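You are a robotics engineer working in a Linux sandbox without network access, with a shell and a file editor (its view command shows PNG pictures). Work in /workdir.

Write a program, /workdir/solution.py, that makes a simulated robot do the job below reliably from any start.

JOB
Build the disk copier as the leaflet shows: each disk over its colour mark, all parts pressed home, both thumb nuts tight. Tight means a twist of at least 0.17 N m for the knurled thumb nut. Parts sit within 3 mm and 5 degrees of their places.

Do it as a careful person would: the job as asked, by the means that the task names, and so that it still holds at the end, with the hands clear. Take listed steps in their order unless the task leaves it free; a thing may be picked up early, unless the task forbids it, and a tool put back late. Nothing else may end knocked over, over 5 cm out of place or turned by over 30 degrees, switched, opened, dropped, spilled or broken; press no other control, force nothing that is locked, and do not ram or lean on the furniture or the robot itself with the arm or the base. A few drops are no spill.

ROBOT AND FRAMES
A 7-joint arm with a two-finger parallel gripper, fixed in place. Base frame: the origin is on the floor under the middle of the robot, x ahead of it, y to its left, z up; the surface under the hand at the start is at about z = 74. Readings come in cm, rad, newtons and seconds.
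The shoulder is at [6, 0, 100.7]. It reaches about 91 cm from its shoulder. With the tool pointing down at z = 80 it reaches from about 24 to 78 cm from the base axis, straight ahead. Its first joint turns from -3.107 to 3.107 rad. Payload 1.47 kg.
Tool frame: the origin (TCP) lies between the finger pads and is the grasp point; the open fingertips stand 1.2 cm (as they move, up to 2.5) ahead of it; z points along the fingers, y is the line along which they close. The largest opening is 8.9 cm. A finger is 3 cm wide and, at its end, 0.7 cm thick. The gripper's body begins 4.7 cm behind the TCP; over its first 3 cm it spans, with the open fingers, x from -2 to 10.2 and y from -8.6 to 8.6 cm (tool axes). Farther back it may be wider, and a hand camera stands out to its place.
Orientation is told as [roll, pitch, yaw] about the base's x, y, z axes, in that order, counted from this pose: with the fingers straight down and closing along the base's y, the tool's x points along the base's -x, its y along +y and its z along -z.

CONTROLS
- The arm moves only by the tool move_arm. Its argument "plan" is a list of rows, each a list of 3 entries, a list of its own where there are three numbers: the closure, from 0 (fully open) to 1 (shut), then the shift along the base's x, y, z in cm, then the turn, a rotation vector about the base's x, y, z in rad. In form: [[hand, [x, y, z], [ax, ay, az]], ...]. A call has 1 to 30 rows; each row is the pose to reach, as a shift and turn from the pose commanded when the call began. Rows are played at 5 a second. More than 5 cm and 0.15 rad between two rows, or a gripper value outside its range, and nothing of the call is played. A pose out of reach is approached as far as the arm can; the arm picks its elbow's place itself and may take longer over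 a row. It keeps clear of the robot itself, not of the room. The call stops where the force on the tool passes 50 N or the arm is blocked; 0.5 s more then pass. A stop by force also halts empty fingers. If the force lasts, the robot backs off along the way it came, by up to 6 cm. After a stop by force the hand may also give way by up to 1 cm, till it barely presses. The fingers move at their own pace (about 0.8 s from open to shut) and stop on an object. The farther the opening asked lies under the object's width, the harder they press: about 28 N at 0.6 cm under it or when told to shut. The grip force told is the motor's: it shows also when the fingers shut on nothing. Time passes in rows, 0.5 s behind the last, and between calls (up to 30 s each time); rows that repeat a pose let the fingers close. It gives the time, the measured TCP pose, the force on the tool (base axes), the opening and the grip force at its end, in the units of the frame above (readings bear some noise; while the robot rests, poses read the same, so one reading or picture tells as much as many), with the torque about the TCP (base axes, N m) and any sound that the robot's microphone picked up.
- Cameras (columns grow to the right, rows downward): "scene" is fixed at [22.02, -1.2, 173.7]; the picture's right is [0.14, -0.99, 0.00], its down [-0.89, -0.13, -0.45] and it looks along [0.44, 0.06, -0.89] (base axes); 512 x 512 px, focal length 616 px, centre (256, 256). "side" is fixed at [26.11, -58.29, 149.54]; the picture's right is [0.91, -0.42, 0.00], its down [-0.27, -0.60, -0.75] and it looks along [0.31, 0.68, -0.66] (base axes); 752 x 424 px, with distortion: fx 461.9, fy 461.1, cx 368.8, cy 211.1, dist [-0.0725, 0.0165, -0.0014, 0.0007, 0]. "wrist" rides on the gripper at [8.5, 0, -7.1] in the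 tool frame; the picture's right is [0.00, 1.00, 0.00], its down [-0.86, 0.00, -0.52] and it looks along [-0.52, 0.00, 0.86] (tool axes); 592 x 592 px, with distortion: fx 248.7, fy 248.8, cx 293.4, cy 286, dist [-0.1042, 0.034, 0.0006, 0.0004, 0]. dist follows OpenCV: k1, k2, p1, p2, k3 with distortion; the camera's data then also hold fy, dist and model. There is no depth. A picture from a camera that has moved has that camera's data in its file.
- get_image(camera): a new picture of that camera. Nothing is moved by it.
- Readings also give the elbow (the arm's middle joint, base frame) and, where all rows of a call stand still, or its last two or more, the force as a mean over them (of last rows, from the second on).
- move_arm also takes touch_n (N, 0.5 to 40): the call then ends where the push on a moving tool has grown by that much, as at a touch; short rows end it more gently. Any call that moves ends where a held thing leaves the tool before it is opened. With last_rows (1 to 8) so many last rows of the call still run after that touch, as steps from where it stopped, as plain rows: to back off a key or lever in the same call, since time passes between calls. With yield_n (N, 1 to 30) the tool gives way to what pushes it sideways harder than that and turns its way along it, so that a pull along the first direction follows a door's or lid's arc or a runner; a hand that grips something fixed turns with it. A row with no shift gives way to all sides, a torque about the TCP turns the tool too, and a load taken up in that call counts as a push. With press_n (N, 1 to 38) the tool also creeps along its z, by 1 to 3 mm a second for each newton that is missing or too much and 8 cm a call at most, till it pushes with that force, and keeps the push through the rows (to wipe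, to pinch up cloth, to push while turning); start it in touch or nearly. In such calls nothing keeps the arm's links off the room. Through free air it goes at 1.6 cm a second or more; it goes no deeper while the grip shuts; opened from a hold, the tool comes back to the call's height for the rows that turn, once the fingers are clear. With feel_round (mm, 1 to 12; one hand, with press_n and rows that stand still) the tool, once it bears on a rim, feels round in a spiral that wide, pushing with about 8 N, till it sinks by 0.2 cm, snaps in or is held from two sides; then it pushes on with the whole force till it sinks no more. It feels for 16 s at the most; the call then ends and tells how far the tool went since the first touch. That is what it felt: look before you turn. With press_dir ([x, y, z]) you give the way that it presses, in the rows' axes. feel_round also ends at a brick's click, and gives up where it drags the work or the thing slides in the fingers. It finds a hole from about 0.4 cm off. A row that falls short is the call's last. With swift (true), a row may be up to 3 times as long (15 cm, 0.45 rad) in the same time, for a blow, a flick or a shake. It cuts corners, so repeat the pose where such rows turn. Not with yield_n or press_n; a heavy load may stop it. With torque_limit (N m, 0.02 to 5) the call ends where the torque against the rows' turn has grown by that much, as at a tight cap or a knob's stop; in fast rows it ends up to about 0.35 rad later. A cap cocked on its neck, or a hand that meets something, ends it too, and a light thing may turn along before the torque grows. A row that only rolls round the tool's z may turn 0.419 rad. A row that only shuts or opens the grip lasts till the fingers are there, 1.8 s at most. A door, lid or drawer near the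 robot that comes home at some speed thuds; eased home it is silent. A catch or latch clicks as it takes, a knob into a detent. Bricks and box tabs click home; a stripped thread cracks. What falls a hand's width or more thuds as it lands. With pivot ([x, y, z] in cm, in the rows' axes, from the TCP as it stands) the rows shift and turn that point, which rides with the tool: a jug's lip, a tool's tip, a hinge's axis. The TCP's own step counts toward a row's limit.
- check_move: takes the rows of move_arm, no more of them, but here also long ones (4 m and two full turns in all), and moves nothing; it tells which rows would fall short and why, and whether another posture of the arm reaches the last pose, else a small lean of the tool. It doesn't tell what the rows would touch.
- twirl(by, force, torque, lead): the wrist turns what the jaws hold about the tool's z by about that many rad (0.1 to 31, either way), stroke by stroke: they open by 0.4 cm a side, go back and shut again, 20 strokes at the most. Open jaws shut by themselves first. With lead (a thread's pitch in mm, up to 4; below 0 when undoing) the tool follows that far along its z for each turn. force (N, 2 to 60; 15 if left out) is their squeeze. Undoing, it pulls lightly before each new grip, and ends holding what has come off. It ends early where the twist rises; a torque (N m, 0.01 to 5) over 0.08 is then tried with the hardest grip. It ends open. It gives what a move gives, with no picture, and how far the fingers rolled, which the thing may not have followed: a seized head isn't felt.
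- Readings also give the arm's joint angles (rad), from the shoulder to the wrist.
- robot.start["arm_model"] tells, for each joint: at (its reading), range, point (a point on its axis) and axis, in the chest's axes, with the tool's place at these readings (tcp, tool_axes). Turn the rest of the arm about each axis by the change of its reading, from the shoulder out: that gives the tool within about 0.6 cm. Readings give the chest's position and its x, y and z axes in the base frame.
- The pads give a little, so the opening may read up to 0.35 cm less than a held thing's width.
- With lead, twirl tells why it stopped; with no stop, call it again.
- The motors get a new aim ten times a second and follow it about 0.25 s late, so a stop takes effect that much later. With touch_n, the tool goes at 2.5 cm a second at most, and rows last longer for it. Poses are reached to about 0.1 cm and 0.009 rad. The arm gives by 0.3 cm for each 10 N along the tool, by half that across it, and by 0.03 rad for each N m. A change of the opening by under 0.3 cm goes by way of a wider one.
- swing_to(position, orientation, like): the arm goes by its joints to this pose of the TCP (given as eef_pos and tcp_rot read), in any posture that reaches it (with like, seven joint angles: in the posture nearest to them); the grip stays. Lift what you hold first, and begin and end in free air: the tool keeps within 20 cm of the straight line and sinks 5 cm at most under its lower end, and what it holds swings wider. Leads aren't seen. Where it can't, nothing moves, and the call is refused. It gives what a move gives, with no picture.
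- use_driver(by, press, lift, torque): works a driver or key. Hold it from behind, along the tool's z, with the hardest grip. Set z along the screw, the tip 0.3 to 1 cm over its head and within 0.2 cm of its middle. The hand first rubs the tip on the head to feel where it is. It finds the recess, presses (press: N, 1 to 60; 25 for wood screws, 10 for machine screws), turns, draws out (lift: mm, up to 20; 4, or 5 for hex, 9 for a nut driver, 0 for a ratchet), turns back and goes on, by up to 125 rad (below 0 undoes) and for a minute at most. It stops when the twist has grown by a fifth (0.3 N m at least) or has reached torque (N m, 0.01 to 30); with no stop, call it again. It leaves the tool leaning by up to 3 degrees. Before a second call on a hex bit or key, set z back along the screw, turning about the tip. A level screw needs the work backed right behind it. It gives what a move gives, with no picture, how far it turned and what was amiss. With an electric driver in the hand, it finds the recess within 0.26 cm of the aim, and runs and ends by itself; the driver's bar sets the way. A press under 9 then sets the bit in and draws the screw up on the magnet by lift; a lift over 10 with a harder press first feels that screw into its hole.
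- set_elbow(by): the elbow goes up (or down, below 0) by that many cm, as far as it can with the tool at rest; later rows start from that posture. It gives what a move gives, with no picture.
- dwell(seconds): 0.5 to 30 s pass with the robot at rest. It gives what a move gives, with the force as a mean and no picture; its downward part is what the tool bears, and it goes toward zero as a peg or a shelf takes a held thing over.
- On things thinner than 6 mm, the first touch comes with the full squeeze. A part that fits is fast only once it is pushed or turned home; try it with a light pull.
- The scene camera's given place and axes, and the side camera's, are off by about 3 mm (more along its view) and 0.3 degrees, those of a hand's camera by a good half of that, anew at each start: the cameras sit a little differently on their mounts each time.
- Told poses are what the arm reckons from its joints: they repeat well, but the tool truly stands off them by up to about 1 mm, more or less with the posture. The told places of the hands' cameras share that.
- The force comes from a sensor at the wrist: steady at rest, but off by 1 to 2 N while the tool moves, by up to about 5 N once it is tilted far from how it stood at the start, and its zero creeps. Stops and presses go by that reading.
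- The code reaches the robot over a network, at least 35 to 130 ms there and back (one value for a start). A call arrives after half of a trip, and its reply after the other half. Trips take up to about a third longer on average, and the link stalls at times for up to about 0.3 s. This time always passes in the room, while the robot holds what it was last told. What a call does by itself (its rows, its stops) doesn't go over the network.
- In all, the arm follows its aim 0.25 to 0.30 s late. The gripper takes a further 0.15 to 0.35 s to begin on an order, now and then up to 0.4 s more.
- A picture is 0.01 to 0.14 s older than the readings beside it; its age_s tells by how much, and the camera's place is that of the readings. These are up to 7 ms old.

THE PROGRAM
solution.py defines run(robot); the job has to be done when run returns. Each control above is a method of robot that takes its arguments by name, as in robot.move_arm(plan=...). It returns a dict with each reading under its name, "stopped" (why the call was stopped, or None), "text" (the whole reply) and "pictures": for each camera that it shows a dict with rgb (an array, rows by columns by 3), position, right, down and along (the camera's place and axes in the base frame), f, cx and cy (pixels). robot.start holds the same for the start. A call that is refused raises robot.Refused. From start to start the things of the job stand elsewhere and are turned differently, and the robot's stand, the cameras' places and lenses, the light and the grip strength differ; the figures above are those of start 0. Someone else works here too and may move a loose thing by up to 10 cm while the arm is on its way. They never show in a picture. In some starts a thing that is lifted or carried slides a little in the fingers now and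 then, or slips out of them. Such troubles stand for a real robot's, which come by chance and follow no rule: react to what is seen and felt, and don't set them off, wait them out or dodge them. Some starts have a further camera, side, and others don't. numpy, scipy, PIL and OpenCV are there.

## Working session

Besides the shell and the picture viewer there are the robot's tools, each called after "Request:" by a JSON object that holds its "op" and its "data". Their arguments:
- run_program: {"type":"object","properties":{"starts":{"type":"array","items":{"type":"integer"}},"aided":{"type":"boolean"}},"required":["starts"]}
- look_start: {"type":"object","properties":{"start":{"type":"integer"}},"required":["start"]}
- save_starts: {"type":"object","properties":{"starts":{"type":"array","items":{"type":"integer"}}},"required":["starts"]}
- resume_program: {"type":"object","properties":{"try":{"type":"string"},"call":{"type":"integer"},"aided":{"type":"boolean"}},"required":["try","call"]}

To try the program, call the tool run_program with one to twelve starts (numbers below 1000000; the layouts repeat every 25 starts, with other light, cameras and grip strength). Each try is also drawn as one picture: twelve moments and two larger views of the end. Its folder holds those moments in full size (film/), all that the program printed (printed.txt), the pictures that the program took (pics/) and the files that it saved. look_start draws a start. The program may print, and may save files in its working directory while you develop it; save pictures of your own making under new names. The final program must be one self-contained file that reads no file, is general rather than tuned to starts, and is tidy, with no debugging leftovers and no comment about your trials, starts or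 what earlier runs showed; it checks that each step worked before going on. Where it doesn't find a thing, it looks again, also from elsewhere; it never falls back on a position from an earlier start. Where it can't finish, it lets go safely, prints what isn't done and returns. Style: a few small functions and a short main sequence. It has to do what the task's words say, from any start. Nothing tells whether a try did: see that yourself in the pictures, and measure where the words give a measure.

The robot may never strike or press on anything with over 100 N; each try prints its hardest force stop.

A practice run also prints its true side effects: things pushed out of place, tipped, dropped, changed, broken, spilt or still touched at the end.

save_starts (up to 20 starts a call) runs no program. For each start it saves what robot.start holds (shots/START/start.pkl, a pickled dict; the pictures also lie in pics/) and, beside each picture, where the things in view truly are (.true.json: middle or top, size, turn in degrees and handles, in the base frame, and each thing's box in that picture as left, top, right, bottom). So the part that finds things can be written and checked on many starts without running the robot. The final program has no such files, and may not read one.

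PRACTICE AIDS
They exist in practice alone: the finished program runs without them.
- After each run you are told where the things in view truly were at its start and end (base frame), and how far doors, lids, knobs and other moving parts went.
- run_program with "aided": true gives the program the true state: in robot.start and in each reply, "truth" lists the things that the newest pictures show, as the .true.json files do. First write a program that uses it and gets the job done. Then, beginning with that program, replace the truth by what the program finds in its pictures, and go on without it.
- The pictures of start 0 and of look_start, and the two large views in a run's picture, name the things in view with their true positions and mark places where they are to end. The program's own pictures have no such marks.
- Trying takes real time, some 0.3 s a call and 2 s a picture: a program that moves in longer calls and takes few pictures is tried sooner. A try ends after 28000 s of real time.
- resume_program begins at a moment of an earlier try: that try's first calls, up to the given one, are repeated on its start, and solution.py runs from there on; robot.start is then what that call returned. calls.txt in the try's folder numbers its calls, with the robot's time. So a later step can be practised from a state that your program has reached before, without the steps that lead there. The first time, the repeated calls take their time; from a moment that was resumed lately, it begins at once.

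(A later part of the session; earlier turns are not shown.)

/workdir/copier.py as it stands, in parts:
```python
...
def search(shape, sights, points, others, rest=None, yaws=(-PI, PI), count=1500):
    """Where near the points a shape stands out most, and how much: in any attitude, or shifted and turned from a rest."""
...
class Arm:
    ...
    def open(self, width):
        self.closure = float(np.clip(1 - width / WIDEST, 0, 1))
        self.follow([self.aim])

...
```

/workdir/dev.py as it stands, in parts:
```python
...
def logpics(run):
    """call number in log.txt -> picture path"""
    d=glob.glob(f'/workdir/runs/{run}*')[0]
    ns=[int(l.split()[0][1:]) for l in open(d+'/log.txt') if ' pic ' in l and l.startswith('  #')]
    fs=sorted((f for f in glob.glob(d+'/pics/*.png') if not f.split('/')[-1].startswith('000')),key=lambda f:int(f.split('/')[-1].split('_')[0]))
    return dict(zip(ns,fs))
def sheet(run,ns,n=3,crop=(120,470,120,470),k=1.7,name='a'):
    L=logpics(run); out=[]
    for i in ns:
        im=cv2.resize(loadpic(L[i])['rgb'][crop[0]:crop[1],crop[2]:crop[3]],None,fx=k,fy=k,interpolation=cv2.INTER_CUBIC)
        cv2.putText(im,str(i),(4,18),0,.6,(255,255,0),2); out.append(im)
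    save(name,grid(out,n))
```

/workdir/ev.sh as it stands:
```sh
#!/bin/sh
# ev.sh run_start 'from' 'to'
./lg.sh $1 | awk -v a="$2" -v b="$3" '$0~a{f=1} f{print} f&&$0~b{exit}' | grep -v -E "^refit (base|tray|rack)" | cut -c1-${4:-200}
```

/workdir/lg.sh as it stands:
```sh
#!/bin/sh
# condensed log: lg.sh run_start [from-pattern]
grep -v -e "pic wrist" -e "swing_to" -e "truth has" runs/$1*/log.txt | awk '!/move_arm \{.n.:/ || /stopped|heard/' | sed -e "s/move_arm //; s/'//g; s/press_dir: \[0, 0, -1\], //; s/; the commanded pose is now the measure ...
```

```bash
cd /workdir && grep -n -A14 "#631 " runs/026_start414/log.txt | cut -c1-260; grep -h "twirl" runs/02[36]_*/log.txt | cut -c1-260 | awk '{print}' | sed -e "s/F \[.*J/J/" | head -50
```

```text
899:  #631 move_arm {'n': 3, 'd': [-0.01, 0.0, -0.7]} t 1486.1 [35.66, 6.74, 93.46] F [0.4, 0.2, -1.1] M [-0.01, 0.06, -0.01] o 2.2 27.6
900-  #632 move_arm {'touch_n': 4, 'n': 13, 'd': [-0.0, 0.0, -1.5]} t 1488.5 [35.65, 6.76, 92.52] F [0.5, 0.0, -0.4] M [0.02, 0.04, -0.01] o 2.2 27.7 stopped in row 9: touch the 
901-  #633 move_arm {'n': 21, 'd': [-0.01, 0.01, -0.1]} t 1493.3 [35.65, 6.76, 92.49] F [0.4, 0.3, -0.9] M [0.01, 0.05, -0.04] o 2.2 28.0 J [-0.262, -0.592, 0.452, 2.649, 0.29, 1.054, 1.075]
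902-  #634 move_arm {'touch_n': 3, 'n': 10, 'd': [0.0, 0.0, 0.8]} t 1494.7 [35.65, 6.76, 92.49] F [0.1, -0.4, -1.0] M [-0.01, 0.05, -0.02] o 2.2 27.6 stopped in row 4: touch the 
903-  #635 move_arm {'n': 3, 'd': [0.0, 0.0, -0.02]} t 1496.0 [35.65, 6.76, 92.49] F [0.1, -0.2, -0.5] M [0.01, 0.02, -0.01] o 2.2 28.2
904-  #636 move_arm {'n': 3, 'd': [0.0, 0.0, 0.0]} t 1497.6 [35.65, 6.77, 92.49] F [0.3, -0.1, -0.2] M [0.03, 0.05, -0.01] o 2.65 0.1
905-  #637 move_arm {'n': 4, 'd': [0.0, 0.0, 2.66]} t 1499.1 [35.64, 6.76, 95.17] F [0.1, 0.1, -0.8] M [0.0, 0.02, -0.01] o 2.65 0.1
906-  #638 move_arm {'n': 3, 'd': [0.0, 0.0, 0.0]} t 1500.5 [35.65, 6.77, 95.08] F [0.1, 0.2, -0.7] M [-0.01, 0.01, -0.01] o 3.24 0.1
907-  #639 move_arm {'n': 23, 'd': [0.01, -0.01, 0.26]} t 1505.8 [35.61, 6.74, 95.36] F [0.5, -0.3, -0.5] M [0.05, 0.07, -0.02] o 3.24 0.1 J [0.311, -0.569, -0.079, 2.595, -0.044, 1.119, -1.236]
908-  #640 swing_to {} t 1506.8 [35.61, 6.74, 95.36] F [0.3, 0.1, -0.5] M [0.01, 0.05, -0.01] o 3.24 0.0 J [0.232, -0.567, -0.009, 2.595, -0.003, 1.117, -1.272]
909-  #641 move_arm {'touch_n': 6, 'n': 6, 'd': [0.0, 0.0, -3.0]} t 1509.0 [35.66, 6.75, 92.4] F [0.1, -0.1, -0.6] M [0.03, 0.0, -0.01] o 3.24 0.2
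910-  #642 twirl {'by': 25.132741228718345, 'lead': 0.8, 'torque': 0.22} t 1579.5 [35.69, 6.75, 92.09] F [0.3, 0.0, -0.5] M [0.0, 0.04, -0.02] o 3.64 0.1 J [-0.354, -0.614, 0.543, 2.655, 0.349, 1.056, 2.978] fingers rolled: 20.263 strokes: 7
911-  #643 move_arm {'n': 3, 'd': [0.0, 0.0, 0.0]} t 1581.0 [35.69, 6.75, 92.09] F [0.2, 0.1, -0.6] M [0.0, 0.03, -0.02] o 3.24 0.2
912-  #644 move_arm {'n': 5, 'd': [0.0, 0.0, 3.5]} t 1582.6 [35.65, 6.81, 95.69] F [0.5, 0.0, -0.7] M [0.01, 0.07, -0.02] o 3.24 0.1
913-  #645 move_arm {'n': 3, 'd': [0.0, 0.0, 0.0]} t 1583.9 [35.64, 6.81, 95.68] F [0.4, -0.1, -0.7] M [0.04, 0.05, -0.01] o 3.24 0.0
  #1124 twirl {'by': 25.132741228718345, 'lead': 0.8, 'torque': 0.22} t 2758.2 [35.98, 3.69, 92.07] J [-0.239, -0.565, 0.342, 2.665, 0.215, 1.028, 2.93] fingers rolled: 20.263 strokes: 7
  #1133 twirl {'by': 12.566370614359172, 'lead': 0.8, 'torque': 0.22} t 2824.2 [35.99, 3.71, 91.98] J [-0.096, -0.541, 0.206, 2.669, 0.127, 1.012, 1.6] fingers rolled: 12.566 strokes: 5
  #1141 twirl {'by': 12.566370614359172, 'lead': 0.8, 'torque': 0.22} t 2865.1 [35.97, 3.73, 92.14] J [0.672, -0.614, -0.515, 2.66, -0.33, 1.058, -1.59] fingers rolled: 2.443 strokes: 4 stopped: the twist a
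  #1142 twirl {'by': 2.0, 'lead': 0.8, 'torque': 0.3} t 2877.2 [35.98, 3.7, 92.13] J [0.651, -0.609, -0.497, 2.662, -0.319, 1.052, -1.539] fingers rolled: 0.017 strokes: 2 stopped: the twist at the wrist ro
  #1175 twirl {'by': 25.132741228718345, 'lead': 0.8, 'torque': 0.22} t 3000.4 [52.66, -13.54, 92.16] J [-0.026, 0.103, -0.269, 2.059, 0.049, 0.981, 2.663] fingers rolled: 19.722 strokes: 7
  #1186 twirl {'by': 12.566370614359172, 'lead': 0.8, 'torque': 0.22} t 3059.6 [52.69, -13.57, 91.98] J [-0.016, 0.112, -0.272, 2.051, 0.03, 0.99, 1.81] fingers rolled: 12.566 strokes: 5
  #1196 twirl {'by': 12.566370614359172, 'lead': 0.8, 'torque': 0.22} t 3092.7 [52.72, -13.53, 92.12] J [-0.002, 0.108, -0.286, 2.053, 0.03, 0.988, 0.939] fingers rolled: 3.002 strokes: 3 stopped: the twist
  #1197 twirl {'by': 2.0, 'lead': 0.8, 'torque': 0.3} t 3115.3 [52.75, -13.48, 92.11] J [0.031, 0.11, -0.318, 2.053, 0.031, 0.988, 1.812] fingers rolled: 1.745 strokes: 4 stopped: the twist at the wrist ros
  #539 twirl {'by': 25.132741228718345, 'lead': 0.8, 'torque': 0.22} t 1241.4 [55.3, -10.54, 92.03] J [0.084, 0.175, -0.309, 1.974, 0.054, 1.012, 2.721] fingers rolled: 19.722 strokes: 7
  #547 twirl {'by': 12.566370614359172, 'lead': 0.8, 'torque': 0.22} t 1296.8 [55.39, -10.52, 92.09] J [0.01, 0.166, -0.229, 1.981, 0.037, 0.998, 1.861] fingers rolled: 12.566 strokes: 5
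  #554 twirl {'by': 12.566370614359172, 'lead': 0.8, 'torque': 0.22} t 1327.1 [55.39, -10.55, 92.18] J [0.033, 0.164, -0.255, 1.981, 0.047, 1.0, 1.225] fingers rolled: 3.421 strokes: 3 stopped: the twist at
  #555 twirl {'by': 2.0, 'lead': 0.8, 'torque': 0.3} t 1338.9 [55.39, -10.55, 92.18] J [0.037, 0.166, -0.258, 1.979, 0.047, 1.0, 1.307] fingers rolled: 0.017 strokes: 2 stopped: the twist at the wrist rose 
  #584 twirl {'by': 25.132741228718345, 'lead': 0.8, 'torque': 0.22} t 1449.5 [31.41, -10.71, 92.28] J [0.541, -0.981, -0.824, 2.698, -0.679, 1.297, 0.042] fingers rolled: 13.195 strokes: 5
  #594 twirl {'by': 12.566370614359172, 'lead': 0.8, 'torque': 0.22} t 1521.2 [31.4, -10.76, 92.1] J [-0.017, -0.7, -0.37, 2.742, -0.255, 1.073, 1.471] fingers rolled: 12.566 strokes: 6
  #603 twirl {'by': 12.566370614359172, 'lead': 0.8, 'torque': 0.22} t 1592.5 [31.39, -10.71, 92.11] J [0.546, -0.963, -0.826, 2.693, -0.674, 1.299, -0.059] fingers rolled: 9.756 strokes: 6 stopped: the twis
  #604 twirl {'by': 2.0, 'lead': 0.8, 'torque': 0.3} t 1604.6 [31.4, -10.7, 92.1] J [0.511, -0.932, -0.803, 2.697, -0.646, 1.272, 0.009] fingers rolled: 0.017 strokes: 2 stopped: the twist at the wrist rose
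  #858 twirl {'by': 25.132741228718345, 'lead': 0.8, 'torque': 0.22} t 2139.5 [34.59, -2.02, 92.03] J [-0.188, -0.602, 0.112, 2.714, 0.075, 1.031, 2.26] fingers rolled: 19.391 strokes: 7
  #868 twirl {'by': 12.566370614359172, 'lead': 0.8, 'torque': 0.22} t 2201.7 [34.62, -1.98, 92.09] J [-0.209, -0.607, 0.138, 2.714, 0.084, 1.031, 1.726] fingers rolled: 12.566 strokes: 5
  #876 twirl {'by': 12.566370614359172, 'lead': 0.8, 'torque': 0.22} t 2243.9 [34.6, -1.96, 92.12] J [0.464, -0.688, -0.497, 2.707, -0.353, 1.08, -1.508] fingers rolled: 3.56 strokes: 4 stopped: the twist at
  #877 twirl {'by': 2.0, 'lead': 0.8, 'torque': 0.3} t 2255.9 [34.6, -1.93, 92.11] J [0.442, -0.679, -0.475, 2.707, -0.335, 1.077, -1.433] fingers rolled: 0.017 strokes: 2 stopped: the twist at the wrist rose t
  #986 twirl {'by': 25.132741228718345, 'lead': 0.8, 'torque': 0.22} t 2561.9 [58.58, -2.78, 92.23] J [0.253, 0.239, -0.325, 1.888, 0.07, 1.026, 2.817] fingers rolled: 19.897 strokes: 7
  #994 twirl {'by': 12.566370614359172, 'lead': 0.8, 'torque': 0.22} t 2618.7 [58.58, -2.78, 92.18] J [0.176, 0.232, -0.246, 1.894, 0.063, 1.019, 1.766] fingers rolled: 12.566 strokes: 5
  #1001 twirl {'by': 12.566370614359172, 'lead': 0.8, 'torque': 0.22} t 2649.7 [58.54, -2.79, 92.21] J [0.168, 0.234, -0.237, 1.89, 0.059, 1.025, 1.159] fingers rolled: 3.508 strokes: 3 stopped: the twist at 
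  #1002 twirl {'by': 2.0, 'lead': 0.8, 'torque': 0.3} t 2661.7 [58.57, -2.81, 92.22] J [0.173, 0.234, -0.244, 1.89, 0.063, 1.023, 1.243] fingers rolled: 0.017 strokes: 2 stopped: the twist at the wrist rose t
  #694 twirl {'by': 25.132741228718345, 'lead': 0.8, 'torque': 0.22} t 1638.0 [48.52, 13.15, 92.15] J [0.117, -0.03, 0.178, 2.211, 0.019, 0.958, 2.621] fingers rolled: 19.722 strokes: 7
  #702 twirl {'by': 12.566370614359172, 'lead': 0.8, 'torque': 0.22} t 1696.0 [48.51, 13.13, 92.04] J [0.162, -0.026, 0.134, 2.211, 0.01, 0.958, 1.756] fingers rolled: 12.566 strokes: 5
  #709 twirl {'by': 12.566370614359172, 'lead': 0.8, 'torque': 0.22} t 1728.2 [48.53, 13.14, 92.17] J [0.22, -0.031, 0.08, 2.213, 0.0, 0.958, 1.251] fingers rolled: 2.967 strokes: 3 stopped: the twist at the 
  #710 twirl {'by': 2.0, 'lead': 0.8, 'torque': 0.3} t 1740.3 [48.49, 13.17, 92.16] J [0.215, -0.031, 0.086, 2.213, 0.0, 0.958, 1.396] fingers rolled: 0.017 strokes: 2 stopped: the twist at the wrist rose to
  #739 twirl {'by': 25.132741228718345, 'lead': 0.8, 'torque': 0.22} t 1856.4 [24.71, 10.27, 92.16] J [0.098, -1.033, 0.365, 2.89, 0.33, 1.262, 0.613] fingers rolled: 17.802 strokes: 7
  #746 twirl {'by': 12.566370614359172, 'lead': 0.8, 'torque': 0.22} t 1919.5 [24.68, 10.34, 92.12] J [0.599, -0.953, -0.084, 2.89, -0.075, 1.211, -1.108] fingers rolled: 12.566 strokes: 6
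  #753 twirl {'by': 12.566370614359172, 'lead': 0.8, 'torque': 0.22} t 1955.6 [24.7, 10.29, 92.18] J [0.384, -0.96, 0.105, 2.89, 0.098, 1.215, -0.515] fingers rolled: 4.328 strokes: 4 stopped: the twist at
  #754 twirl {'by': 2.0, 'lead': 0.8, 'torque': 0.3} t 1967.9 [24.72, 10.31, 92.18] J [0.367, -0.962, 0.124, 2.89, 0.112, 1.215, -0.442] fingers rolled: 0.017 strokes: 2 stopped: the twist at the wrist rose t
  #645 twirl {'by': 25.132741228718345, 'lead': 0.8, 'torque': 0.22} t 1596.6 [31.75, 4.9, 91.99] J [-0.19, -0.745, 0.358, 2.768, 0.264, 1.108, 2.059] fingers rolled: 19.199 strokes: 7
  #653 twirl {'by': 12.566370614359172, 'lead': 0.8, 'torque': 0.22} t 1657.4 [31.77, 4.96, 91.93] J [-0.152, -0.744, 0.328, 2.775, 0.237, 1.094, 1.737] fingers rolled: 12.566 strokes: 5
  #660 twirl {'by': 12.566370614359172, 'lead': 0.8, 'torque': 0.22} t 1701.0 [31.77, 4.92, 92.16] J [0.586, -0.763, -0.372, 2.772, -0.283, 1.112, -1.049] fingers rolled: 3.648 strokes: 4 stopped: the twist at
  #661 twirl {'by': 2.0, 'lead': 0.8, 'torque': 0.3} t 1712.6 [31.77, 4.91, 92.14] J [0.555, -0.752, -0.344, 2.772, -0.262, 1.107, -0.962] fingers rolled: 0.017 strokes: 2 stopped: the twist at the wrist rose
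  #763 twirl {'by': 25.132741228718345, 'lead': 0.8, 'torque': 0.22} t 1985.2 [55.65, 6.61, 92.19] J [0.284, 0.162, -0.159, 1.976, 0.028, 1.023, 2.749] fingers rolled: 19.722 strokes: 7
  #771 twirl {'by': 12.566370614359172, 'lead': 0.8, 'torque': 0.22} t 2042.2 [55.71, 6.67, 92.08] J [0.237, 0.155, -0.105, 1.988, 0.009, 1.005, 1.892] fingers rolled: 12.566 strokes: 5
  #778 twirl {'by': 12.566370614359172, 'lead': 0.8, 'torque': 0.22} t 2073.3 [55.7, 6.7, 92.2] J [0.237, 0.15, -0.11, 1.995, 0.021, 0.997, 1.211] fingers rolled: 3.403 strokes: 3 stopped: the twist at the wris
  #779 twirl {'by': 2.0, 'lead': 0.8, 'torque': 0.3} t 2085.4 [55.69, 6.69, 92.19] J [0.241, 0.15, -0.113, 1.995, 0.023, 0.998, 1.3] fingers rolled: 0.017 strokes: 2 stopped: the twist at the wrist rose to the 
  #588 twirl {'by': 25.132741228718345, 'lead': 0.8, 'torque': 0.22} t 1381.8 [26.7, -3.66, 92.15] J [-0.264, -0.99, 0.08, 2.906, 0.073, 1.218, 0.48] fingers rolled: 14.504 strokes: 6
  #596 twirl {'by': 12.566370614359172, 'lead': 0.8, 'torque': 0.22} t 1446.8 [26.76, -3.63, 92.05] J [-0.047, -0.979, -0.117, 2.902, -0.101, 1.22, -0.222] fingers rolled: 12.566 strokes: 5
  #603 twirl {'by': 12.566370614359172, 'lead': 0.8, 'torque': 0.22} t 1505.2 [26.73, -3.58, 92.13] J [0.443, -1.124, -0.536, 2.876, -0.49, 1.354, -1.511] fingers rolled: 8.622 strokes: 5 stopped: the twist a
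  #604 twirl {'by': 2.0, 'lead': 0.8, 'torque': 0.3} t 1517.2 [26.73, -3.59, 92.12] J [0.414, -1.112, -0.515, 2.88, -0.469, 1.34, -1.442] fingers rolled: 0.017 strokes: 2 stopped: the twist at the wrist rose t
  #651 twirl {'by': 25.132741228718345, 'lead': 0.8, 'torque': 0.22} t 1669.7 [50.6, -6.46, 92.17] J [-0.105, -0.01, -0.044, 2.19, 0.016, 0.963, 2.672] fingers rolled: 19.722 strokes: 7
  #662 twirl {'by': 12.566370614359172, 'lead': 0.8, 'torque': 0.22} t 1730.4 [50.57, -6.43, 92.05] J [-0.047, -0.009, -0.096, 2.189, 0.002, 0.963, 1.81] fingers rolled: 12.566 strokes: 5
  #672 twirl {'by': 12.566370614359172, 'lead': 0.8, 'torque': 0.22} t 1764.3 [50.54, -6.45, 92.2] J [0.01, -0.014, -0.154, 2.194, 0.0, 0.96, 1.267] fingers rolled: 2.985 strokes: 3 stopped: the twist at the
  #673 twirl {'by': 2.0, 'lead': 0.8, 'torque': 0.3} t 1776.5 [50.54, -6.45, 92.2] J [0.007, -0.014, -0.15, 2.194, 0.0, 0.96, 1.433] fingers rolled: 0.017 strokes: 2 stopped: the twist at the wrist rose to the
  #733 twirl {'by': 25.132741228718345, 'lead': 0.8, 'torque': 0.22} t 1716.4 [57.87, 10.9, 92.06] J [0.421, 0.257, -0.237, 1.861, 0.077, 1.044, 2.754] fingers rolled: 19.897 strokes: 7
  #741 twirl {'by': 12.566370614359172, 'lead': 0.8, 'torque': 0.22} t 1773.2 [57.87, 10.92, 92.06] J [0.365, 0.255, -0.171, 1.857, 0.049, 1.047, 1.738] fingers rolled: 12.566 strokes: 5
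```

```bash
cd /workdir && python3 - <<'E'
import glob,re
for d in sorted(glob.glob('runs/02[036]_*')):
    n=None; out=[]; last=None
    for l in open(d+'/log.txt'):
        if l.startswith('STEP'): n=l[5:l.index(' call')]
        m=re.search(r' T \[([^\]]*)\] yaw (\S+) tilt (\d+)',l)
        if l.startswith('inhand') and m:
            t=eval(m.group(1))
            if (abs(t[2])>0.45 or 'TAKEN' in l) and last!=n: out.append((n,t[2],'TK '+l.split('] [')[0][7:] if 'TAKEN' in l else '')); last=n
        if 'left the tool' in l: out.append((n,'SLIP'))
    print(d[5:],[ (o[0],o[1],*( [round(eval(o[2][3:]+']')[2],1)] if len(o)>2 and o[2] else [])) for o in out])
E
cat dv.py | head -50
```

```text
020_start300 [('boot stick', 0.05, -0.1)]
020_start305 [('power module', -0.06, -0.2), ('fan', -0.06, 0.1), ('red disk', 'SLIP')]
020_start306 []
020_start309 [('power module', 'SLIP'), ('fan', 0.37, -0.9), ('boot stick', -0.03, -0.1), ('orange disk', -0.01, -0.4)]
020_start311 [('power module', -0.27, 0.8), ('back wall', -0.34, -0.9), ('yellow disk', 'SLIP'), ('green disk', -0.03, -0.4), ('blue disk', 0.02, -0.4), ('right nut', 'SLIP')]
020_start315 []
020_start316 [('fan', 0.07, -0.3), ('yellow disk', 'SLIP')]
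020_start317 [('power module', 0.08, -0.2), ('fan', 0.16, -0.1), ('boot stick', 0.14, -0.1), ('dust filter', 0.07, -0.4), ('red disk', 0.07, -0.6)]
023_start326 [('heat sink', 0.1, -0.1), ('orange disk', 'SLIP'), ('top bar', 0.02, -0.2)]
023_start327 []
023_start328 [('power module', 0.18, -0.3), ('red disk', -0.0, -0.4)]
023_start333 []
023_start335 [('front wall', -0.31, 0.3)]
023_start343 [('orange disk', 0.06, -0.4), ('top bar', 'SLIP'), ('top bar', 0.01, -0.1)]
023_start346 [('dust filter', -0.02, -0.3), ('blue disk', 'SLIP'), ('blue disk', -0.69, -1.0), ('top bar', 'SLIP'), ('top bar', 0.01, -0.1)]
023_start348 []
026_start404 []
026_start407 [('heat sink', -0.16, 0.2), ('boot stick', -0.05, -0.2), ('back wall', 'SLIP')]
026_start412 []
026_start413 [('fan', 0.18, -0.1)]
026_start414 []
026_start419 []
026_start420 [('power module', 0.1, -0.4), ('fan', 0.07, -0.6), ('dust filter', -0.01, -0.4), ('front wall', -2.13), ('yellow disk', 0.05, -0.6), ('white disk', 'SLIP'), ('top bar', 'SLIP'), ('top bar', 'SLIP')]
026_start422 [('power module', 0.06, -0.3), ('heat sink', -0.01, -0.4), ('top bar', -0.03, 0.0)]
"""dev: logging robot proxy"""
import sys,time,numpy as np
STD=('time_s','eef_pos','tcp_rot','contact_force','ft_torque','opening','grasp_force','joint angles','elbow','chest position','chest axes','mean force')
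class Log:
    def __init__(s,robot):
        s.r=robot; s.start=robot.start; s.Refused=robot.Refused; s.n=0; s.f=open('log.txt','w'); s.truth=robot.start.get('truth')
    def hook(s,t): pass
    def say(s,*a): print(*a,file=s.f,flush=True)
    def __getattr__(s,name):
        def call(**kw):
            r=getattr(s.r,name)(**kw); s.n+=1
            if r.get('truth'): s.truth=r['truth']; s.hook(s.truth)
            if name=='get_image': s.say(f'  #{s.n} pic',kw['camera']); return r
            extra=[l for l in r['text'].split('\n') if l.strip() and l.split(':')[0] not in STD and not l.startswith('joints allow')]
            k={a:b for a,b in kw.items() if a not in('plan','position','orientation','like')}
            if 'plan' in kw: k['n']=len(kw['plan']); k['d']=np.round(kw['plan'][-1][1],2).tolist()
            s.say(f'  #{s.n}',name,k,'t',r.get('time_s'),r.get('eef_pos'),'F',r.get('contact_force'),'M',r.get('ft_torque'),'o',r.get('opening'),r.get('grasp_force'),*(['J',r.get('joint angles')] if name!='move_arm' or k.get('n',0)>12 and 'touch_n' not in k else []),*[e[:260].replace('the force on the tool changed by as much as was asked; the commanded pose now lies on','touch')[:(28 if 'changed by as much' in e and 'touch_n' in kw else 400)] for e in extra])
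            return r
        return call
```

```bash
cd /workdir && grep -A22 "#645 " runs/026_start414/log.txt | cut -c1-330
```

```text
  #645 move_arm {'n': 3, 'd': [0.0, 0.0, 0.0]} t 1583.9 [35.64, 6.81, 95.68] F [0.4, -0.1, -0.7] M [0.04, 0.05, -0.01] o 3.24 0.0
  #646 move_arm {'n': 17, 'd': [-0.03, 0.02, -0.36]} t 1585.3 [35.67, 6.78, 99.26] F [0.3, 0.0, -0.3] M [0.02, 0.03, -0.01] o 3.24 0.0 J [-0.792, -0.888, 0.754, 2.464, 0.572, 1.435, 3.058] out of reach, approached as far as the arm can: row 4 (row 4: the arm would meet the robot's body; short by 0.0 cm and 0.052 rad)
  #647 swing_to {} t 1587.7 [48.06, -0.87, 92.64] F [-0.7, -0.2, 1.4] M [0.03, 0.06, 0.0] o 3.24 0.0 J [-1.042, -0.789, 1.148, 2.679, 1.211, 0.543, 1.99] stops so far: 1, the hardest at 50 N stopped: the force on the tool passed its limit at 50 N (the readings are from after the stop); the commanded pose is now the measured one
PRINT Trouble with the right nut: the arm was stopped: the force on the tool passed its limit at 50 N (the readings are from after the stop); the commanded pose is now the measured one.
  #648 move_arm {'n': 3, 'd': [0.0, 0.0, 0.0]} t 1589.2 [48.06, -0.89, 92.69] F [0.1, -0.8, 1.1] M [0.01, 0.0, 0.0] o 3.73 0.1 stops so far: 1, the hardest at 50 N
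  #649 move_arm {'n': 6, 'd': [0.0, 0.0, 5.0]} t 1591.2 [48.01, -0.88, 97.59] F [0.4, 0.0, -0.6] M [0.0, -0.01, -0.02] o 3.76 0.2 stops so far: 1, the hardest at 50 N
  #650 move_arm {'n': 5, 'd': [0.0, 0.0, 0.0]} t 1592.9 [48.01, -0.87, 97.58] F [0.3, 0.0, -0.5] M [0.01, -0.01, -0.02] o 3.76 0.1 stops so far: 1, the hardest at 50 N
  #651 swing_to {} t 1594.0 [48.06, -0.9, 97.61] F [0.4, 0.1, -0.8] M [-0.01, -0.01, -0.02] o 3.76 0.1 J [-0.836, -0.724, 0.869, 2.653, 0.834, 0.553, 2.229] stops so far: 1, the hardest at 50 N
  #652 swing_to {} t 1595.2 [48.03, -0.91, 97.68] F [0.7, -0.3, -0.2] M [0.04, 0.07, 0.0] o 3.76 0.1 J [-0.639, -0.618, 0.689, 2.683, 0.576, 0.454, 2.412] stops so far: 1, the hardest at 50 N
  #653 swing_to {} t 1596.3 [48.04, -0.92, 97.67] F [0.5, -0.1, -0.3] M [0.02, 0.03, -0.01] o 3.76 0.0 J [-0.436, -0.552, 0.478, 2.704, 0.298, 0.396, 2.615] stops so far: 1, the hardest at 50 N
  #654 swing_to {} t 1597.5 [48.02, -0.93, 97.66] F [0.2, 0.1, 0.0] M [-0.01, 0.02, -0.02] o 3.76 0.1 J [-0.241, -0.515, 0.26, 2.712, 0.028, 0.379, 2.808] stops so far: 1, the hardest at 50 N
AGAIN right nut call 654
  #655 move_arm {'n': 12, 'd': [-0.67, -1.3, 8.72]} t 1600.5 [47.36, -2.11, 106.4] F [0.3, -0.1, -0.5] M [0.0, 0.03, -0.02] o 3.76 0.0 stops so far: 1, the hardest at 50 N
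  #656 swing_to {} t 1601.7 [47.35, -2.12, 106.39] F [0.4, -0.2, -0.6] M [0.02, 0.05, -0.03] o 3.76 0.2 J [-0.035, -0.115, 0.096, 1.88, -0.195, 1.515, 2.173] stops so far: 1, the hardest at 50 N
  #657 pic wrist
  #658 move_arm {'n': 30, 'd': [16.22, 8.53, -7.55]} t 1608.5 [63.67, 6.35, 98.79] F [0.5, -0.5, -0.4] M [0.09, 0.06, -0.01] o 3.76 0.0 J [-0.072, 0.393, 0.239, 1.475, -0.115, 1.306, -1.754] stops so far: 1, the hardest at 50 N
  #659 move_arm {'n': 7, 'd': [1.94, 1.21, -1.46]} t 1610.5 [65.56, 7.57, 97.35] F [0.6, -0.1, -0.3] M [0.03, 0.08, -0.01] o 3.76 0.1 stops so far: 1, the hardest at 50 N
  #660 swing_to {} t 1611.8 [65.54, 7.55, 97.3] F [0.6, -0.4, -0.7] M [0.07, 0.08, -0.01] o 3.76 0.0 J [0.089, 0.45, 0.047, 1.424, -0.021, 1.271, -2.34] stops so far: 1, the hardest at 50 N
  #661 pic wrist
  #662 move_arm {'n': 30, 'd': [0.74, -22.23, 0.02]} t 1618.8 [66.27, -14.69, 97.34] F [0.6, -0.2, -0.8] M [0.04, 0.08, -0.01] o 3.76 0.2 J [0.194, 0.611, -0.642, 1.29, 0.361, 1.356, 1.141] stops so far: 1, the hardest at 50 N
  #663 move_arm {'n': 11, 'd': [-1.28, -6.16, -0.02]} t 1621.7 [65.02, -20.84, 97.36] F [0.4, -0.5, -0.4] M [0.08, 0.06, -0.01] o 3.76 0.0 stops so far: 1, the hardest at 50 N
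  #664 swing_to {} t 1622.8 [64.99, -20.85, 97.41] F [0.5, 0.0, -0.6] M [0.01, 0.06, -0.01] o 3.76 0.1 J [0.03, 0.616, -0.559, 1.251, 0.318, 1.363, 2.189] stops so far: 1, the hardest at 50 N
  #665 swing_to {} t 1624.0 [65.03, -20.8, 97.33] F [0.5, -0.2, -0.5] M [0.03, 0.07, -0.01] o 3.76 0.1 J [-0.157, 0.571, -0.267, 1.257, 0.147, 1.337, 2.281] stops so far: 1, the hardest at 50 N
```

```bash
cd /workdir && grep -H "out of reach" runs/02[03456]_*/log.txt | cut -c1-400 | head -20; echo; python3 - <<'E'
import glob,re,numpy as np
# swing_to calls that moved the tool much
for d in sorted(glob.glob('runs/02[03456]_*')):
    prev=None
    for l in open(d+'/log.txt'):
        m=re.search(r'^  #(\d+) (\w+) .* t ([0-9.]+) (\[[^\]]*\])',l)
        if not m: continue
        p=np.array(eval(m.group(4))); t=float(m.group(3))
        if m.group(2)=='swing_to' and prev is not None and (np.linalg.norm(p-prev[0])>0.6 or t-prev[1]>30 ): print(d,m.group(1),np.linalg.norm(p-prev[0]).round(1),round(t-prev[1],1))
        prev=p,t
E
```

```text
runs/020_start311/log.txt:  #790 move_arm {'n': 11, 'd': [-27.15, -6.83, 0.0]} t 2238.0 [17.68, 2.97, 99.35] F [-1.1, -0.2, 0.1] M [0.05, -0.16, 0.02] o 3.96 0.0 out of reach, approached as far as the arm can: row 4 (row 4: the arm would meet the robot's body; short by 0.4 cm and 0.0 rad) stops so far: 1, the hardest at 61 N
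runs/020_start316/log.txt:  #637 move_arm {'n': 6, 'd': [0.0, 0.0, 5.0]} t 1657.7 [38.96, 10.49, 92.12] F [-0.6, -0.4, 0.5] M [0.04, -0.09, -0.03] o 2.84 0.1 out of reach, approached as far as the arm can: row 1 (row 1: the arm would meet the robot's body; short by 1.2 cm and 0.0 rad)
runs/023_start348/log.txt:  #626 move_arm {'n': 17, 'd': [0.01, 0.01, -0.47]} t 1637.0 [57.57, -21.87, 99.19] F [-1.0, 0.2, -0.7] M [-0.03, -0.16, -0.01] o 3.17 0.1 J [0.386, 1.52, -2.154, 1.482, 1.571, 2.162, 3.06] out of reach, approached as far as the arm can: row 5 (row 5: joint 7 at its end (1 is at the shoulder); short by 0.0 cm and 0.14 rad)
runs/024_start326/log.txt:  #17 move_arm {'n': 6, 'd': [0.0, 0.0, 5.0]} t 29.9 [67.52, -32.19, 100.34] F [-0.5, -0.2, -0.2] M [0.02, -0.07, 0.01] o 0.4 0.0 out of reach, approached as far as the arm can: row 2 (row 2: the arm is stretched; short by 1.1 cm and 0.0 rad)
runs/024_start326/log.txt:  #98 move_arm {'n': 6, 'd': [0.0, 0.0, 5.0]} t 197.8 [67.52, -28.58, 100.32] F [-0.5, 0.1, -0.1] M [-0.02, -0.07, 0.0] o 0.4 0.1 out of reach, approached as far as the arm can: row 2 (row 2: the arm is stretched; short by 1.0 cm and 0.0 rad)
runs/024_start327/log.txt:  #62 move_arm {'n': 6, 'd': [0.0, 0.0, 5.0]} t 106.2 [70.13, 10.04, 106.5] F [0.2, 0.2, -0.4] M [-0.04, 0.03, 0.02] o 0.4 0.1 out of reach, approached as far as the arm can: row 2 (row 2: the arm is stretched; short by 0.6 cm and 0.0 rad)
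runs/024_start327/log.txt:  #148 move_arm {'n': 6, 'd': [0.0, 0.0, 5.0]} t 284.1 [68.7, 16.76, 106.7] F [-0.1, 0.6, -0.8] M [-0.09, 0.01, -0.01] o 0.4 0.0 out of reach, approached as far as the arm can: row 1 (row 1: the arm is stretched; short by 0.4 cm and 0.0 rad)
runs/024_start327/log.txt:  #271 move_arm {'n': 6, 'd': [0.0, 0.0, 5.0]} t 553.9 [69.77, 4.16, 108.3] F [-0.3, -0.1, -0.1] M [0.01, -0.02, 0.01] o 0.4 0.0 out of reach, approached as far as the arm can: row 4 (row 4: the arm is stretched; short by 0.8 cm and 0.0 rad)
runs/024_start327/log.txt:  #350 move_arm {'n': 6, 'd': [0.0, 0.0, 5.0]} t 716.5 [70.21, 11.39, 106.2] F [-0.5, 0.2, -0.3] M [-0.03, -0.07, 0.03] o 0.4 0.0 out of reach, approached as far as the arm can: row 2 (row 2: the arm is stretched; short by 0.5 cm and 0.0 rad)
runs/024_start327/log.txt:  #471 move_arm {'n': 6, 'd': [0.0, 0.0, 5.0]} t 983.0 [69.92, 6.54, 107.89] F [-0.4, -0.1, 0.0] M [0.01, -0.04, 0.04] o 0.4 0.1 out of reach, approached as far as the arm can: row 4 (row 4: the arm is stretched; short by 1.3 cm and 0.0 rad)
runs/024_start327/log.txt:  #811 move_arm {'n': 6, 'd': [0.0, 0.0, 5.0]} t 1854.0 [69.44, 14.63, 106.39] F [-0.6, -0.2, -0.3] M [0.03, -0.09, 0.04] o 0.4 0.0 out of reach, approached as far as the arm can: row 2 (row 2: the arm is stretched; short by 0.4 cm and 0.0 rad)
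runs/024_start328/log.txt:  #99 move_arm {'n': 6, 'd': [0.0, 0.0, 5.0]} t 207.9 [68.38, -24.45, 102.2] F [-0.6, -0.1, 0.1] M [0.02, -0.09, 0.0] o 0.4 0.1 out of reach, approached as far as the arm can: row 3 (row 3: the arm is stretched; short by 1.3 cm and 0.0 rad)
runs/024_start328/log.txt:  #178 move_arm {'n': 6, 'd': [0.0, 0.0, 5.0]} t 379.5 [61.82, -44.42, 100.27] F [0.1, 0.5, 0.3] M [-0.06, 0.0, -0.02] o 0.4 0.1 out of reach, approached as far as the arm can: row 1 (row 1: the arm is stretched; short by 0.6 cm and 0.0 rad)
runs/024_start333/log.txt:  #50 move_arm {'n': 7, 'd': [-1.86, -0.74, 18.0]} t 93.9 [70.01, 25.72, 100.91] F [0.1, -0.1, 0.1] M [0.02, 0.03, 0.02] o 7.52 0.1 out of reach, approached as far as the arm can: row 4 (row 4: the arm is stretched; short by 3.5 cm and 0.0 rad)
runs/024_start333/log.txt:  #54 move_arm {'n': 6, 'd': [0.0, 0.0, 5.0]} t 100.1 [69.94, 25.7, 101.28] F [0.2, 0.0, -0.4] M [0.02, 0.04, 0.01] o 0.39 0.0 out of reach, approached as far as the arm can: row 1 (row 1: the arm is stretched; short by 0.8 cm and 0.0 rad)
runs/024_start333/log.txt:  #162 move_arm {'n': 7, 'd': [-1.78, -0.91, 18.0]} t 355.8 [69.9, 32.51, 103.11] F [0.1, -0.1, -0.1] M [0.02, 0.03, 0.01] o 7.52 0.1 out of reach, approached as far as the arm can: row 4 (row 4: the arm is stretched; short by 2.4 cm and 0.0 rad) heard: thud
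runs/024_start333/log.txt:  #166 move_arm {'n': 6, 'd': [0.0, 0.0, 5.0]} t 362.2 [69.8, 32.48, 103.48] F [0.2, -0.3, -0.4] M [0.05, 0.03, 0.01] o 0.39 0.2 out of reach, approached as far as the arm can: row 1 (row 1: the arm is stretched; short by 0.9 cm and 0.0 rad)
runs/024_start333/log.txt:  #265 move_arm {'n': 6, 'd': [0.0, 0.0, 5.0]} t 598.3 [69.28, 19.73, 104.16] F [-0.1, -0.4, -0.2] M [0.06, -0.03, 0.0] o 0.39 0.2 out of reach, approached as far as the arm can: row 1 (row 1: the arm is stretched; short by 1.3 cm and 0.0 rad)
runs/024_start333/log.txt:  #468 move_arm {'n': 7, 'd': [-1.84, -0.78, 18.0]} t 1125.3 [70.57, 27.21, 98.24] F [-0.4, -0.3, -0.8] M [0.03, -0.06, -0.01] o 6.99 27.5 out of reach, approached as far as the arm can: row 3 (row 3: the arm is stretched; short by 1.2 cm and 0.0 rad)
runs/024_start333/log.txt:  #551 move_arm {'n': 7, 'd': [-1.89, -0.66, 18.0]} t 1304.6 [70.33, 22.35, 99.65] F [-0.4, -0.2, 0.2] M [0.04, -0.06, -0.01] o 7.52 0.1 out of reach, approached as far as the arm can: row 4 (row 4: the arm is stretched; short by 4.6 cm and 0.0 rad) heard: thud

runs/020_start311 126 2.7 1.5
runs/020_start311 135 1.6 1.9
runs/020_start311 803 12.6 4.5
runs/020_start316 639 5.0 7.0
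runs/023_start348 627 4.0 4.8
runs/024_start326 19 3.7 1.0
runs/024_start326 100 3.5 1.2
runs/024_start327 64 3.1 1.0
runs/024_start327 150 4.1 1.0
runs/024_start327 273 0.8 0.9
runs/024_start327 352 3.0 1.0
runs/024_start327 473 1.3 0.9
runs/024_start327 813 2.7 1.0
runs/024_start328 101 2.5 1.0
runs/024_start328 180 4.3 1.2
runs/024_start333 56 4.6 1.1
runs/024_start333 168 4.6 1.1
runs/024_start333 267 5.1 1.4
runs/024_start333 557 4.5 1.1
runs/024_start333 862 4.8 1.2
runs/024_start335 57 4.7 1.1
runs/024_start335 182 4.8 1.1
runs/024_start335 270 4.8 1.2
runs/024_start335 614 4.6 1.1
runs/024_start335 717 4.0 1.1
runs/024_start335 1069 4.9 1.3
runs/024_start343 99 2.2 1.0
runs/024_start346 59 3.0 1.1
runs/024_start346 169 4.6 1.0
runs/024_start346 387 2.2 1.1
runs/024_start346 889 3.1 1.0
runs/024_start346 1204 3.8 1.1
runs/024_start348 18 3.8 1.1
runs/024_start348 347 3.8 1.1
runs/025_start326 64 4.2 1.1
runs/025_start326 153 4.3 1.0
runs/025_start326 278 3.7 1.0
runs/025_start326 372 4.6 1.3
runs/025_start326 465 4.4 1.1
runs/025_start326 569 4.8 1.1
runs/025_start327 151 3.5 0.9
runs/025_start328 59 4.8 1.1
runs/025_start328 234 4.7 1.1
runs/025_start328 305 5.0 1.4
runs/025_start328 384 4.8 1.1
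runs/025_start328 474 4.3 1.1
runs/025_start328 610 4.6 1.2
runs/025_start333 502 3.3 1.1
runs/025_start333 627 1.9 1.0
runs/025_start335 736 2.5 1.1
runs/025_start343 59 4.7 1.0
runs/025_start343 165 0.6 0.8
runs/025_start343 181 4.8 1.0
runs/025_start343 261 5.0 1.2
runs/025_start343 365 4.5 1.1
runs/025_start343 474 4.3 1.1
runs/025_start343 559 0.6 1.7
runs/025_start343 575 4.7 1.1
runs/025_start346 23 3.7 1.0
runs/025_start348 57 3.6 1.2
runs/025_start348 186 4.7 1.2
runs/025_start348 324 3.6 1.2
runs/025_start348 400 3.7 1.1
runs/025_start348 537 2.3 1.2
runs/025_start348 608 4.8 1.2
runs/026_start404 554 3.8 5.8
runs/026_start412 556 4.0 5.2
runs/026_start413 545 4.1 5.0
runs/026_start414 647 16.0 2.4
runs/026_start419 523 4.1 5.7
runs/026_start420 678 0.8 1.0
runs/026_start422 632 4.0 5.6
```

```bash
cd /workdir && for x in "404 554" "412 556" "419 523" "420 678"; do set -- $x; grep -B5 -A1 "^  #$2 " runs/026_start$1/log.txt | sed -e "s/F \[.*\] o / o /" | cut -c1-260; echo; done; grep -H "out of reach" runs/02[36]_*/log.txt | sed -e "s/F \[.*\] o / o /" | cut -c1-330
```

```text
  #549 twirl {'by': 25.132741228718345, 'lead': 0.8, 'torque': 0.22} t 1328.9 [59.05, -17.94, 92.26]  o 3.44 0.0 J [0.19, 0.4, -0.607, 1.728, 0.265, 1.096, 3.06] fingers rolled: 20.42 strokes: 7
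  #550 move_arm {'n': 3, 'd': [0.0, 0.0, 0.0]} t 1330.7 [59.05, -17.94, 92.26]  o 3.15 0.0
  #551 move_arm {'n': 5, 'd': [0.0, 0.0, 3.5]} t 1332.3 [59.08, -17.95, 95.74]  o 3.15 0.1
  #552 move_arm {'n': 3, 'd': [0.0, 0.0, 0.0]} t 1333.5 [59.07, -17.95, 95.73]  o 3.15 0.1
  #553 move_arm {'n': 16, 'd': [0.05, 0.02, -0.54]} t 1336.2 [58.99, -18.0, 99.06]  o 3.15 0.0 J [0.447, 1.545, -2.178, 1.487, 1.6, 2.187, 3.056] out of reach, approached as far as the arm can: row 6 (row 6: joint 7 at its end (1 is at the shoulder); short by 
  #554 swing_to {} t 1342.0 [59.08, -17.93, 95.23]  o 3.15 0.0 J [1.88, -1.368, -1.262, 1.574, -1.356, 1.876, -0.726]
  #555 swing_to {} t 1342.9 [59.08, -17.92, 95.24]  o 3.15 0.1 J [1.866, -1.323, -1.302, 1.576, -1.311, 1.836, -0.735]

  #551 twirl {'by': 25.132741228718345, 'lead': 0.8, 'torque': 0.22} t 1344.8 [40.59, -8.1, 92.11]  o 3.6 0.0 J [-1.309, -0.611, 0.981, 2.478, 0.569, 1.11, 3.068] fingers rolled: 20.595 strokes: 7
  #552 move_arm {'n': 3, 'd': [0.0, 0.0, 0.0]} t 1346.5 [40.59, -8.1, 92.11]  o 3.2 0.1
  #553 move_arm {'n': 5, 'd': [0.0, 0.0, 3.5]} t 1348.1 [40.58, -8.11, 95.63]  o 3.2 0.1
  #554 move_arm {'n': 3, 'd': [0.0, 0.0, 0.0]} t 1349.3 [40.58, -8.11, 95.62]  o 3.2 0.1
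  #555 move_arm {'n': 14, 'd': [0.06, 0.02, -0.38]} t 1351.5 [40.61, -8.23, 99.26]  o 3.2 0.1 J [-2.634, -2.019, 0.473, 2.168, 1.354, 2.712, 3.061] out of reach, approached as far as the arm can: row 8 (row 8: joint 2, 7 at its end (1 is at the shoulder); shor
  #556 swing_to {} t 1356.7 [40.63, -8.11, 95.23]  o 3.2 0.1 J [-2.051, 0.918, 2.086, 2.391, -0.78, 1.389, -0.684]
  #557 swing_to {} t 1357.5 [40.64, -8.07, 95.2]  o 3.2 0.0 J [-2.039, 0.925, 2.08, 2.388, -0.787, 1.398, -0.675]

  #518 twirl {'by': 25.132741228718345, 'lead': 0.8, 'torque': 0.22} t 1171.1 [36.8, -2.33, 92.12]  o 3.63 0.0 J [-1.429, -1.271, 1.047, 2.56, 0.976, 1.578, 2.759] fingers rolled: 16.424 strokes: 6
  #519 move_arm {'n': 3, 'd': [0.0, 0.0, 0.0]} t 1172.7 [36.79, -2.33, 92.12]  o 3.24 0.1
  #520 move_arm {'n': 5, 'd': [0.0, 0.0, 3.5]} t 1174.3 [36.8, -2.33, 95.63]  o 3.24 0.0
  #521 move_arm {'n': 3, 'd': [0.0, 0.0, 0.0]} t 1175.5 [36.79, -2.33, 95.62]  o 3.24 0.1
  #522 move_arm {'n': 14, 'd': [-0.07, 0.04, -0.45]} t 1177.7 [36.77, -2.32, 99.19]  o 3.24 0.1 J [-2.367, -2.023, 0.494, 2.288, 1.157, 2.649, 3.067] out of reach, approached as far as the arm can: row 8 (row 8: joint 2, 7 at its end (1 is at the shoulder); sh
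  #523 swing_to {} t 1183.4 [36.72, -2.27, 95.13]  o 3.24 0.0 J [1.117, -1.038, -0.927, 2.529, -0.768, 1.447, -0.552]
  #524 swing_to {} t 1184.5 [36.73, -2.29, 95.12]  o 3.24 0.1 J [0.836, -0.792, -0.77, 2.56, -0.548, 1.257, -0.773]

  #674 move_arm {'n': 15, 'd': [-14.7, -29.42, 14.47]} t 1409.5 [67.52, 18.44, 102.7]  o 0.0 14.9 J [0.278, 0.607, -0.045, 1.04, 0.14, 1.463, 1.808] stopped in row 7: the held thing left the tool; the commanded pose is now the measured one
PRINT Trouble with the white disk: it slipped out of the fingers.
  #675 move_arm {'n': 3, 'd': [0.0, 0.0, 0.0]} t 1410.9 [67.32, 19.09, 102.41]  o 0.4 0.1
  #676 move_arm {'n': 6, 'd': [0.0, 0.0, 5.0]} t 1412.8 [67.35, 19.09, 107.42]  o 0.4 0.1
  #677 move_arm {'n': 5, 'd': [0.0, 0.0, 0.0]} t 1414.4 [67.34, 19.09, 107.41]  o 0.4 0.1
  #678 swing_to {} t 1415.4 [67.5, 18.39, 107.7]  o 0.4 0.0 J [0.262, 0.698, -0.04, 0.742, 0.147, 1.672, 1.831]
AGAIN white disk call 678

runs/023_start348/log.txt:  #626 move_arm {'n': 17, 'd': [0.01, 0.01, -0.47]} t 1637.0 [57.57, -21.87, 99.19]  o 3.17 0.1 J [0.386, 1.52, -2.154, 1.482, 1.571, 2.162, 3.06] out of reach, approached as far as the arm can: row 5 (row 5: joint 7 at its end (1 is at the shoulder); short by 0.0 cm and 0.14 rad)
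runs/026_start404/log.txt:  #553 move_arm {'n': 16, 'd': [0.05, 0.02, -0.54]} t 1336.2 [58.99, -18.0, 99.06]  o 3.15 0.0 J [0.447, 1.545, -2.178, 1.487, 1.6, 2.187, 3.056] out of reach, approached as far as the arm can: row 6 (row 6: joint 7 at its end (1 is at the shoulder); short by 0.1 cm and 0.14 rad)
runs/026_start412/log.txt:  #555 move_arm {'n': 14, 'd': [0.06, 0.02, -0.38]} t 1351.5 [40.61, -8.23, 99.26]  o 3.2 0.1 J [-2.634, -2.019, 0.473, 2.168, 1.354, 2.712, 3.061] out of reach, approached as far as the arm can: row 8 (row 8: joint 2, 7 at its end (1 is at the shoulder); short by 0.1 cm and 0.157 rad)
runs/026_start413/log.txt:  #544 move_arm {'n': 17, 'd': [0.12, 0.02, -0.28]} t 1238.8 [60.91, -19.31, 99.23]  o 3.16 0.1 J [0.428, 1.44, -2.063, 1.382, 1.534, 2.082, 3.06] out of reach, approached as far as the arm can: row 6 (row 6: joint 7 at its end (1 is at the shoulder); short by 0.0 cm and 0.175 rad)
runs/026_start414/log.txt:  #646 move_arm {'n': 17, 'd': [-0.03, 0.02, -0.36]} t 1585.3 [35.67, 6.78, 99.26]  o 3.24 0.0 J [-0.792, -0.888, 0.754, 2.464, 0.572, 1.435, 3.058] out of reach, approached as far as the arm can: row 4 (row 4: the arm would meet the robot's body; short by 0.0 cm and 0.052 rad)
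runs/026_start419/log.txt:  #522 move_arm {'n': 14, 'd': [-0.07, 0.04, -0.45]} t 1177.7 [36.77, -2.32, 99.19]  o 3.24 0.1 J [-2.367, -2.023, 0.494, 2.288, 1.157, 2.649, 3.067] out of reach, approached as far as the arm can: row 8 (row 8: joint 2, 7 at its end (1 is at the shoulder); short by 0.1 cm and 0.122 rad)
runs/026_start422/log.txt:  #631 move_arm {'n': 12, 'd': [-0.01, -0.05, -0.39]} t 1542.4 [34.35, -10.7, 99.26]  o 3.16 0.1 out of reach, approached as far as the arm can: row 7 (row 7: joint 2, 7 at its end (1 is at the shoulder); short by 0.1 cm and 0.105 rad)
```

```bash
cd /workdir && grep -A60 "STEP right nut" runs/026_start413/log.txt | sed -e "s/ t [0-9.]* / /" | cut -c1-200 | sed -n 8,22p; ./ev.sh 026_start413 "AGAIN right nut" "twirl" 200 | head -20; grep "AT right nut" runs/026_start413/log.txt; python3 -c "
import dev
L=dev.logpics('026_start413'); ns=[n for n in L if 564<n<578]; print(ns)
dev.sheet('026_start413',ns,k=1.5)
"
```

```text
  #570 move_arm {'n': 3, 'd': [0.0, 0.0, 0.0]} [46.32, -46.27, 93.9] F [0.0, 0.1, -1.0] M [-0.02, 0.01, 0.03] o 3.2 0.0
  #571 pic wrist
refit right nut [-0.05, -0.01, -0.0, -0.0, 0.0, -0.0] 0.89 61
  #572 move_arm {'n': 7, 'd': [0.01, 0.06, -15.12]} [46.33, -46.2, 78.79] F [0.0, 0.1, -0.8] M [-0.03, 0.01, 0.03] o 3.2 0.0
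  #573 swing_to {} [46.33, -46.22, 78.81] F [0.0, 0.3, -0.8] M [-0.06, 0.02, 0.03] o 3.2 0.0 J [1.456, -1.292, -1.789, 1.497, -1.271, 1.386, -2.012]
  #574 swing_to {} [46.31, -46.21, 78.78] F [0.1, 0.2, -1.0] M [-0.04, 0.02, 0.04] o 3.2 0.0 J [1.459, -1.274, -1.808, 1.501, -1.251, 1.37, -2.016]
  #575 swing_to {} [46.32, -46.21, 78.81] F [0.0, 0.2, -1.2] M [-0.04, 0.0, 0.03] o 3.2 0.0 J [1.459, -1.274, -1.806, 1.501, -1.251, 1.37, -2.016]
  #576 swing_to {} [46.33, -46.22, 78.84] F [0.2, 0.6, -1.0] M [-0.09, 0.04, 0.03] o 3.2 0.0 J [1.464, -1.257, -1.826, 1.501, -1.232, 1.354, -2.021]
  #577 pic wrist
refit right nut [0.04, -0.05, -0.0, -0.0, 0.0, 0.0] 0.9 61
refit right nut [-0.01, 0.01, -0.0, -0.0, 0.0, 0.01] 0.86 122
  #578 move_arm {'touch_n': 6, 'n': 5, 'd': [-0.05, -0.02, -2.05]} [46.37, -46.24, 77.12] F [0.1, 0.1, -1.2] M [-0.03, 0.02, 0.04] o 3.2 0.0 stopped in row 5: touch the 
PRINT Trouble with the right nut: the fingers did not get the right nut.
  #579 move_arm {'n': 3, 'd': [0.0, 0.0, 0.0]} [46.41, -46.25, 77.26] F [-0.3, 0.2, -0.4] M [-0.06, 0.02, 0.02] o 3.68 0.0
  #580 move_arm {'n': 6, 'd': [0.0, 0.0, 5.0]} [46.42, -46.26, 82.17] F [0.0, 0.3, -0.9] M [-0.06, 0.01, 0.04] o 3.72 0.1
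AGAIN right nut call 585
locate right nut [ 46.4 -46.2  74.6] 4 2.32 [46.32,-46.3,73.99,0.0,0.0,-43.39] cpu 23.1
PLAN right nut 1.99 2.4 [0.0,0.0,2.75,0.0,0.0,135.0] 5 cpu 0.1
refit right nut [0.03,0.0,-0.0,-0.0,-0.0,-0.01] 0.84 64
refit right nut [-0.01,-0.02,-0.0,0.0,-0.0,0.03] 0.83 62
refit right nut [0.0,0.0,-0.0,-0.0,-0.0,0.04] 0.83 126
  #638 {touch_n: 6,n: 5,d: [-0.02,-0.01,-2.05]} [46.3,-46.35,76.74] F [0.3,-0.2,-0.7] M [0.02,0.05,0.04] o 3.2 0.1
inhand same [0.81,0.81,0.83] 
inhand same [0.83,0.81,0.86] 
  #647 {touch_n: 4,n: 13,d: [0.0,0.0,-1.5]} [45.09,-1.2,92.54] F [-0.5,0.4,-1.3] M [-0.02,0.03,0.05] o 2.24 22.7 row 8: touch the 
  #649 {touch_n: 3,n: 10,d: [0.0,0.0,0.8]} [45.06,-1.42,92.48] F [-0.3,-0.3,-1.5] M [-0.03,0.0,0.04] o 2.24 23.1 row 4: touch the 
  #656 {touch_n: 6,n: 6,d: [0.0,0.0,-3.0]} [45.12,-1.29,92.44] F [0.2,0.3,-0.6] M [-0.05,0.03,0.04] o 3.16 0.1
  #657 twirl {by: 25.132741228718345,lead: 0.8,torque: 0.22} [45.06,-1.26,92.23] F [0.3,0.3,-0.6] M [-0.05,0.05,0.04] o 3.56 0.0 J [-0.328,-0.225,0.288,2.407,0.07,0.941,2.702] fingers rolled: 19.722 s
AT right nut [46.32, -46.3, 73.99, -0.0, 0.0, -108.93]
[571, 577]
```

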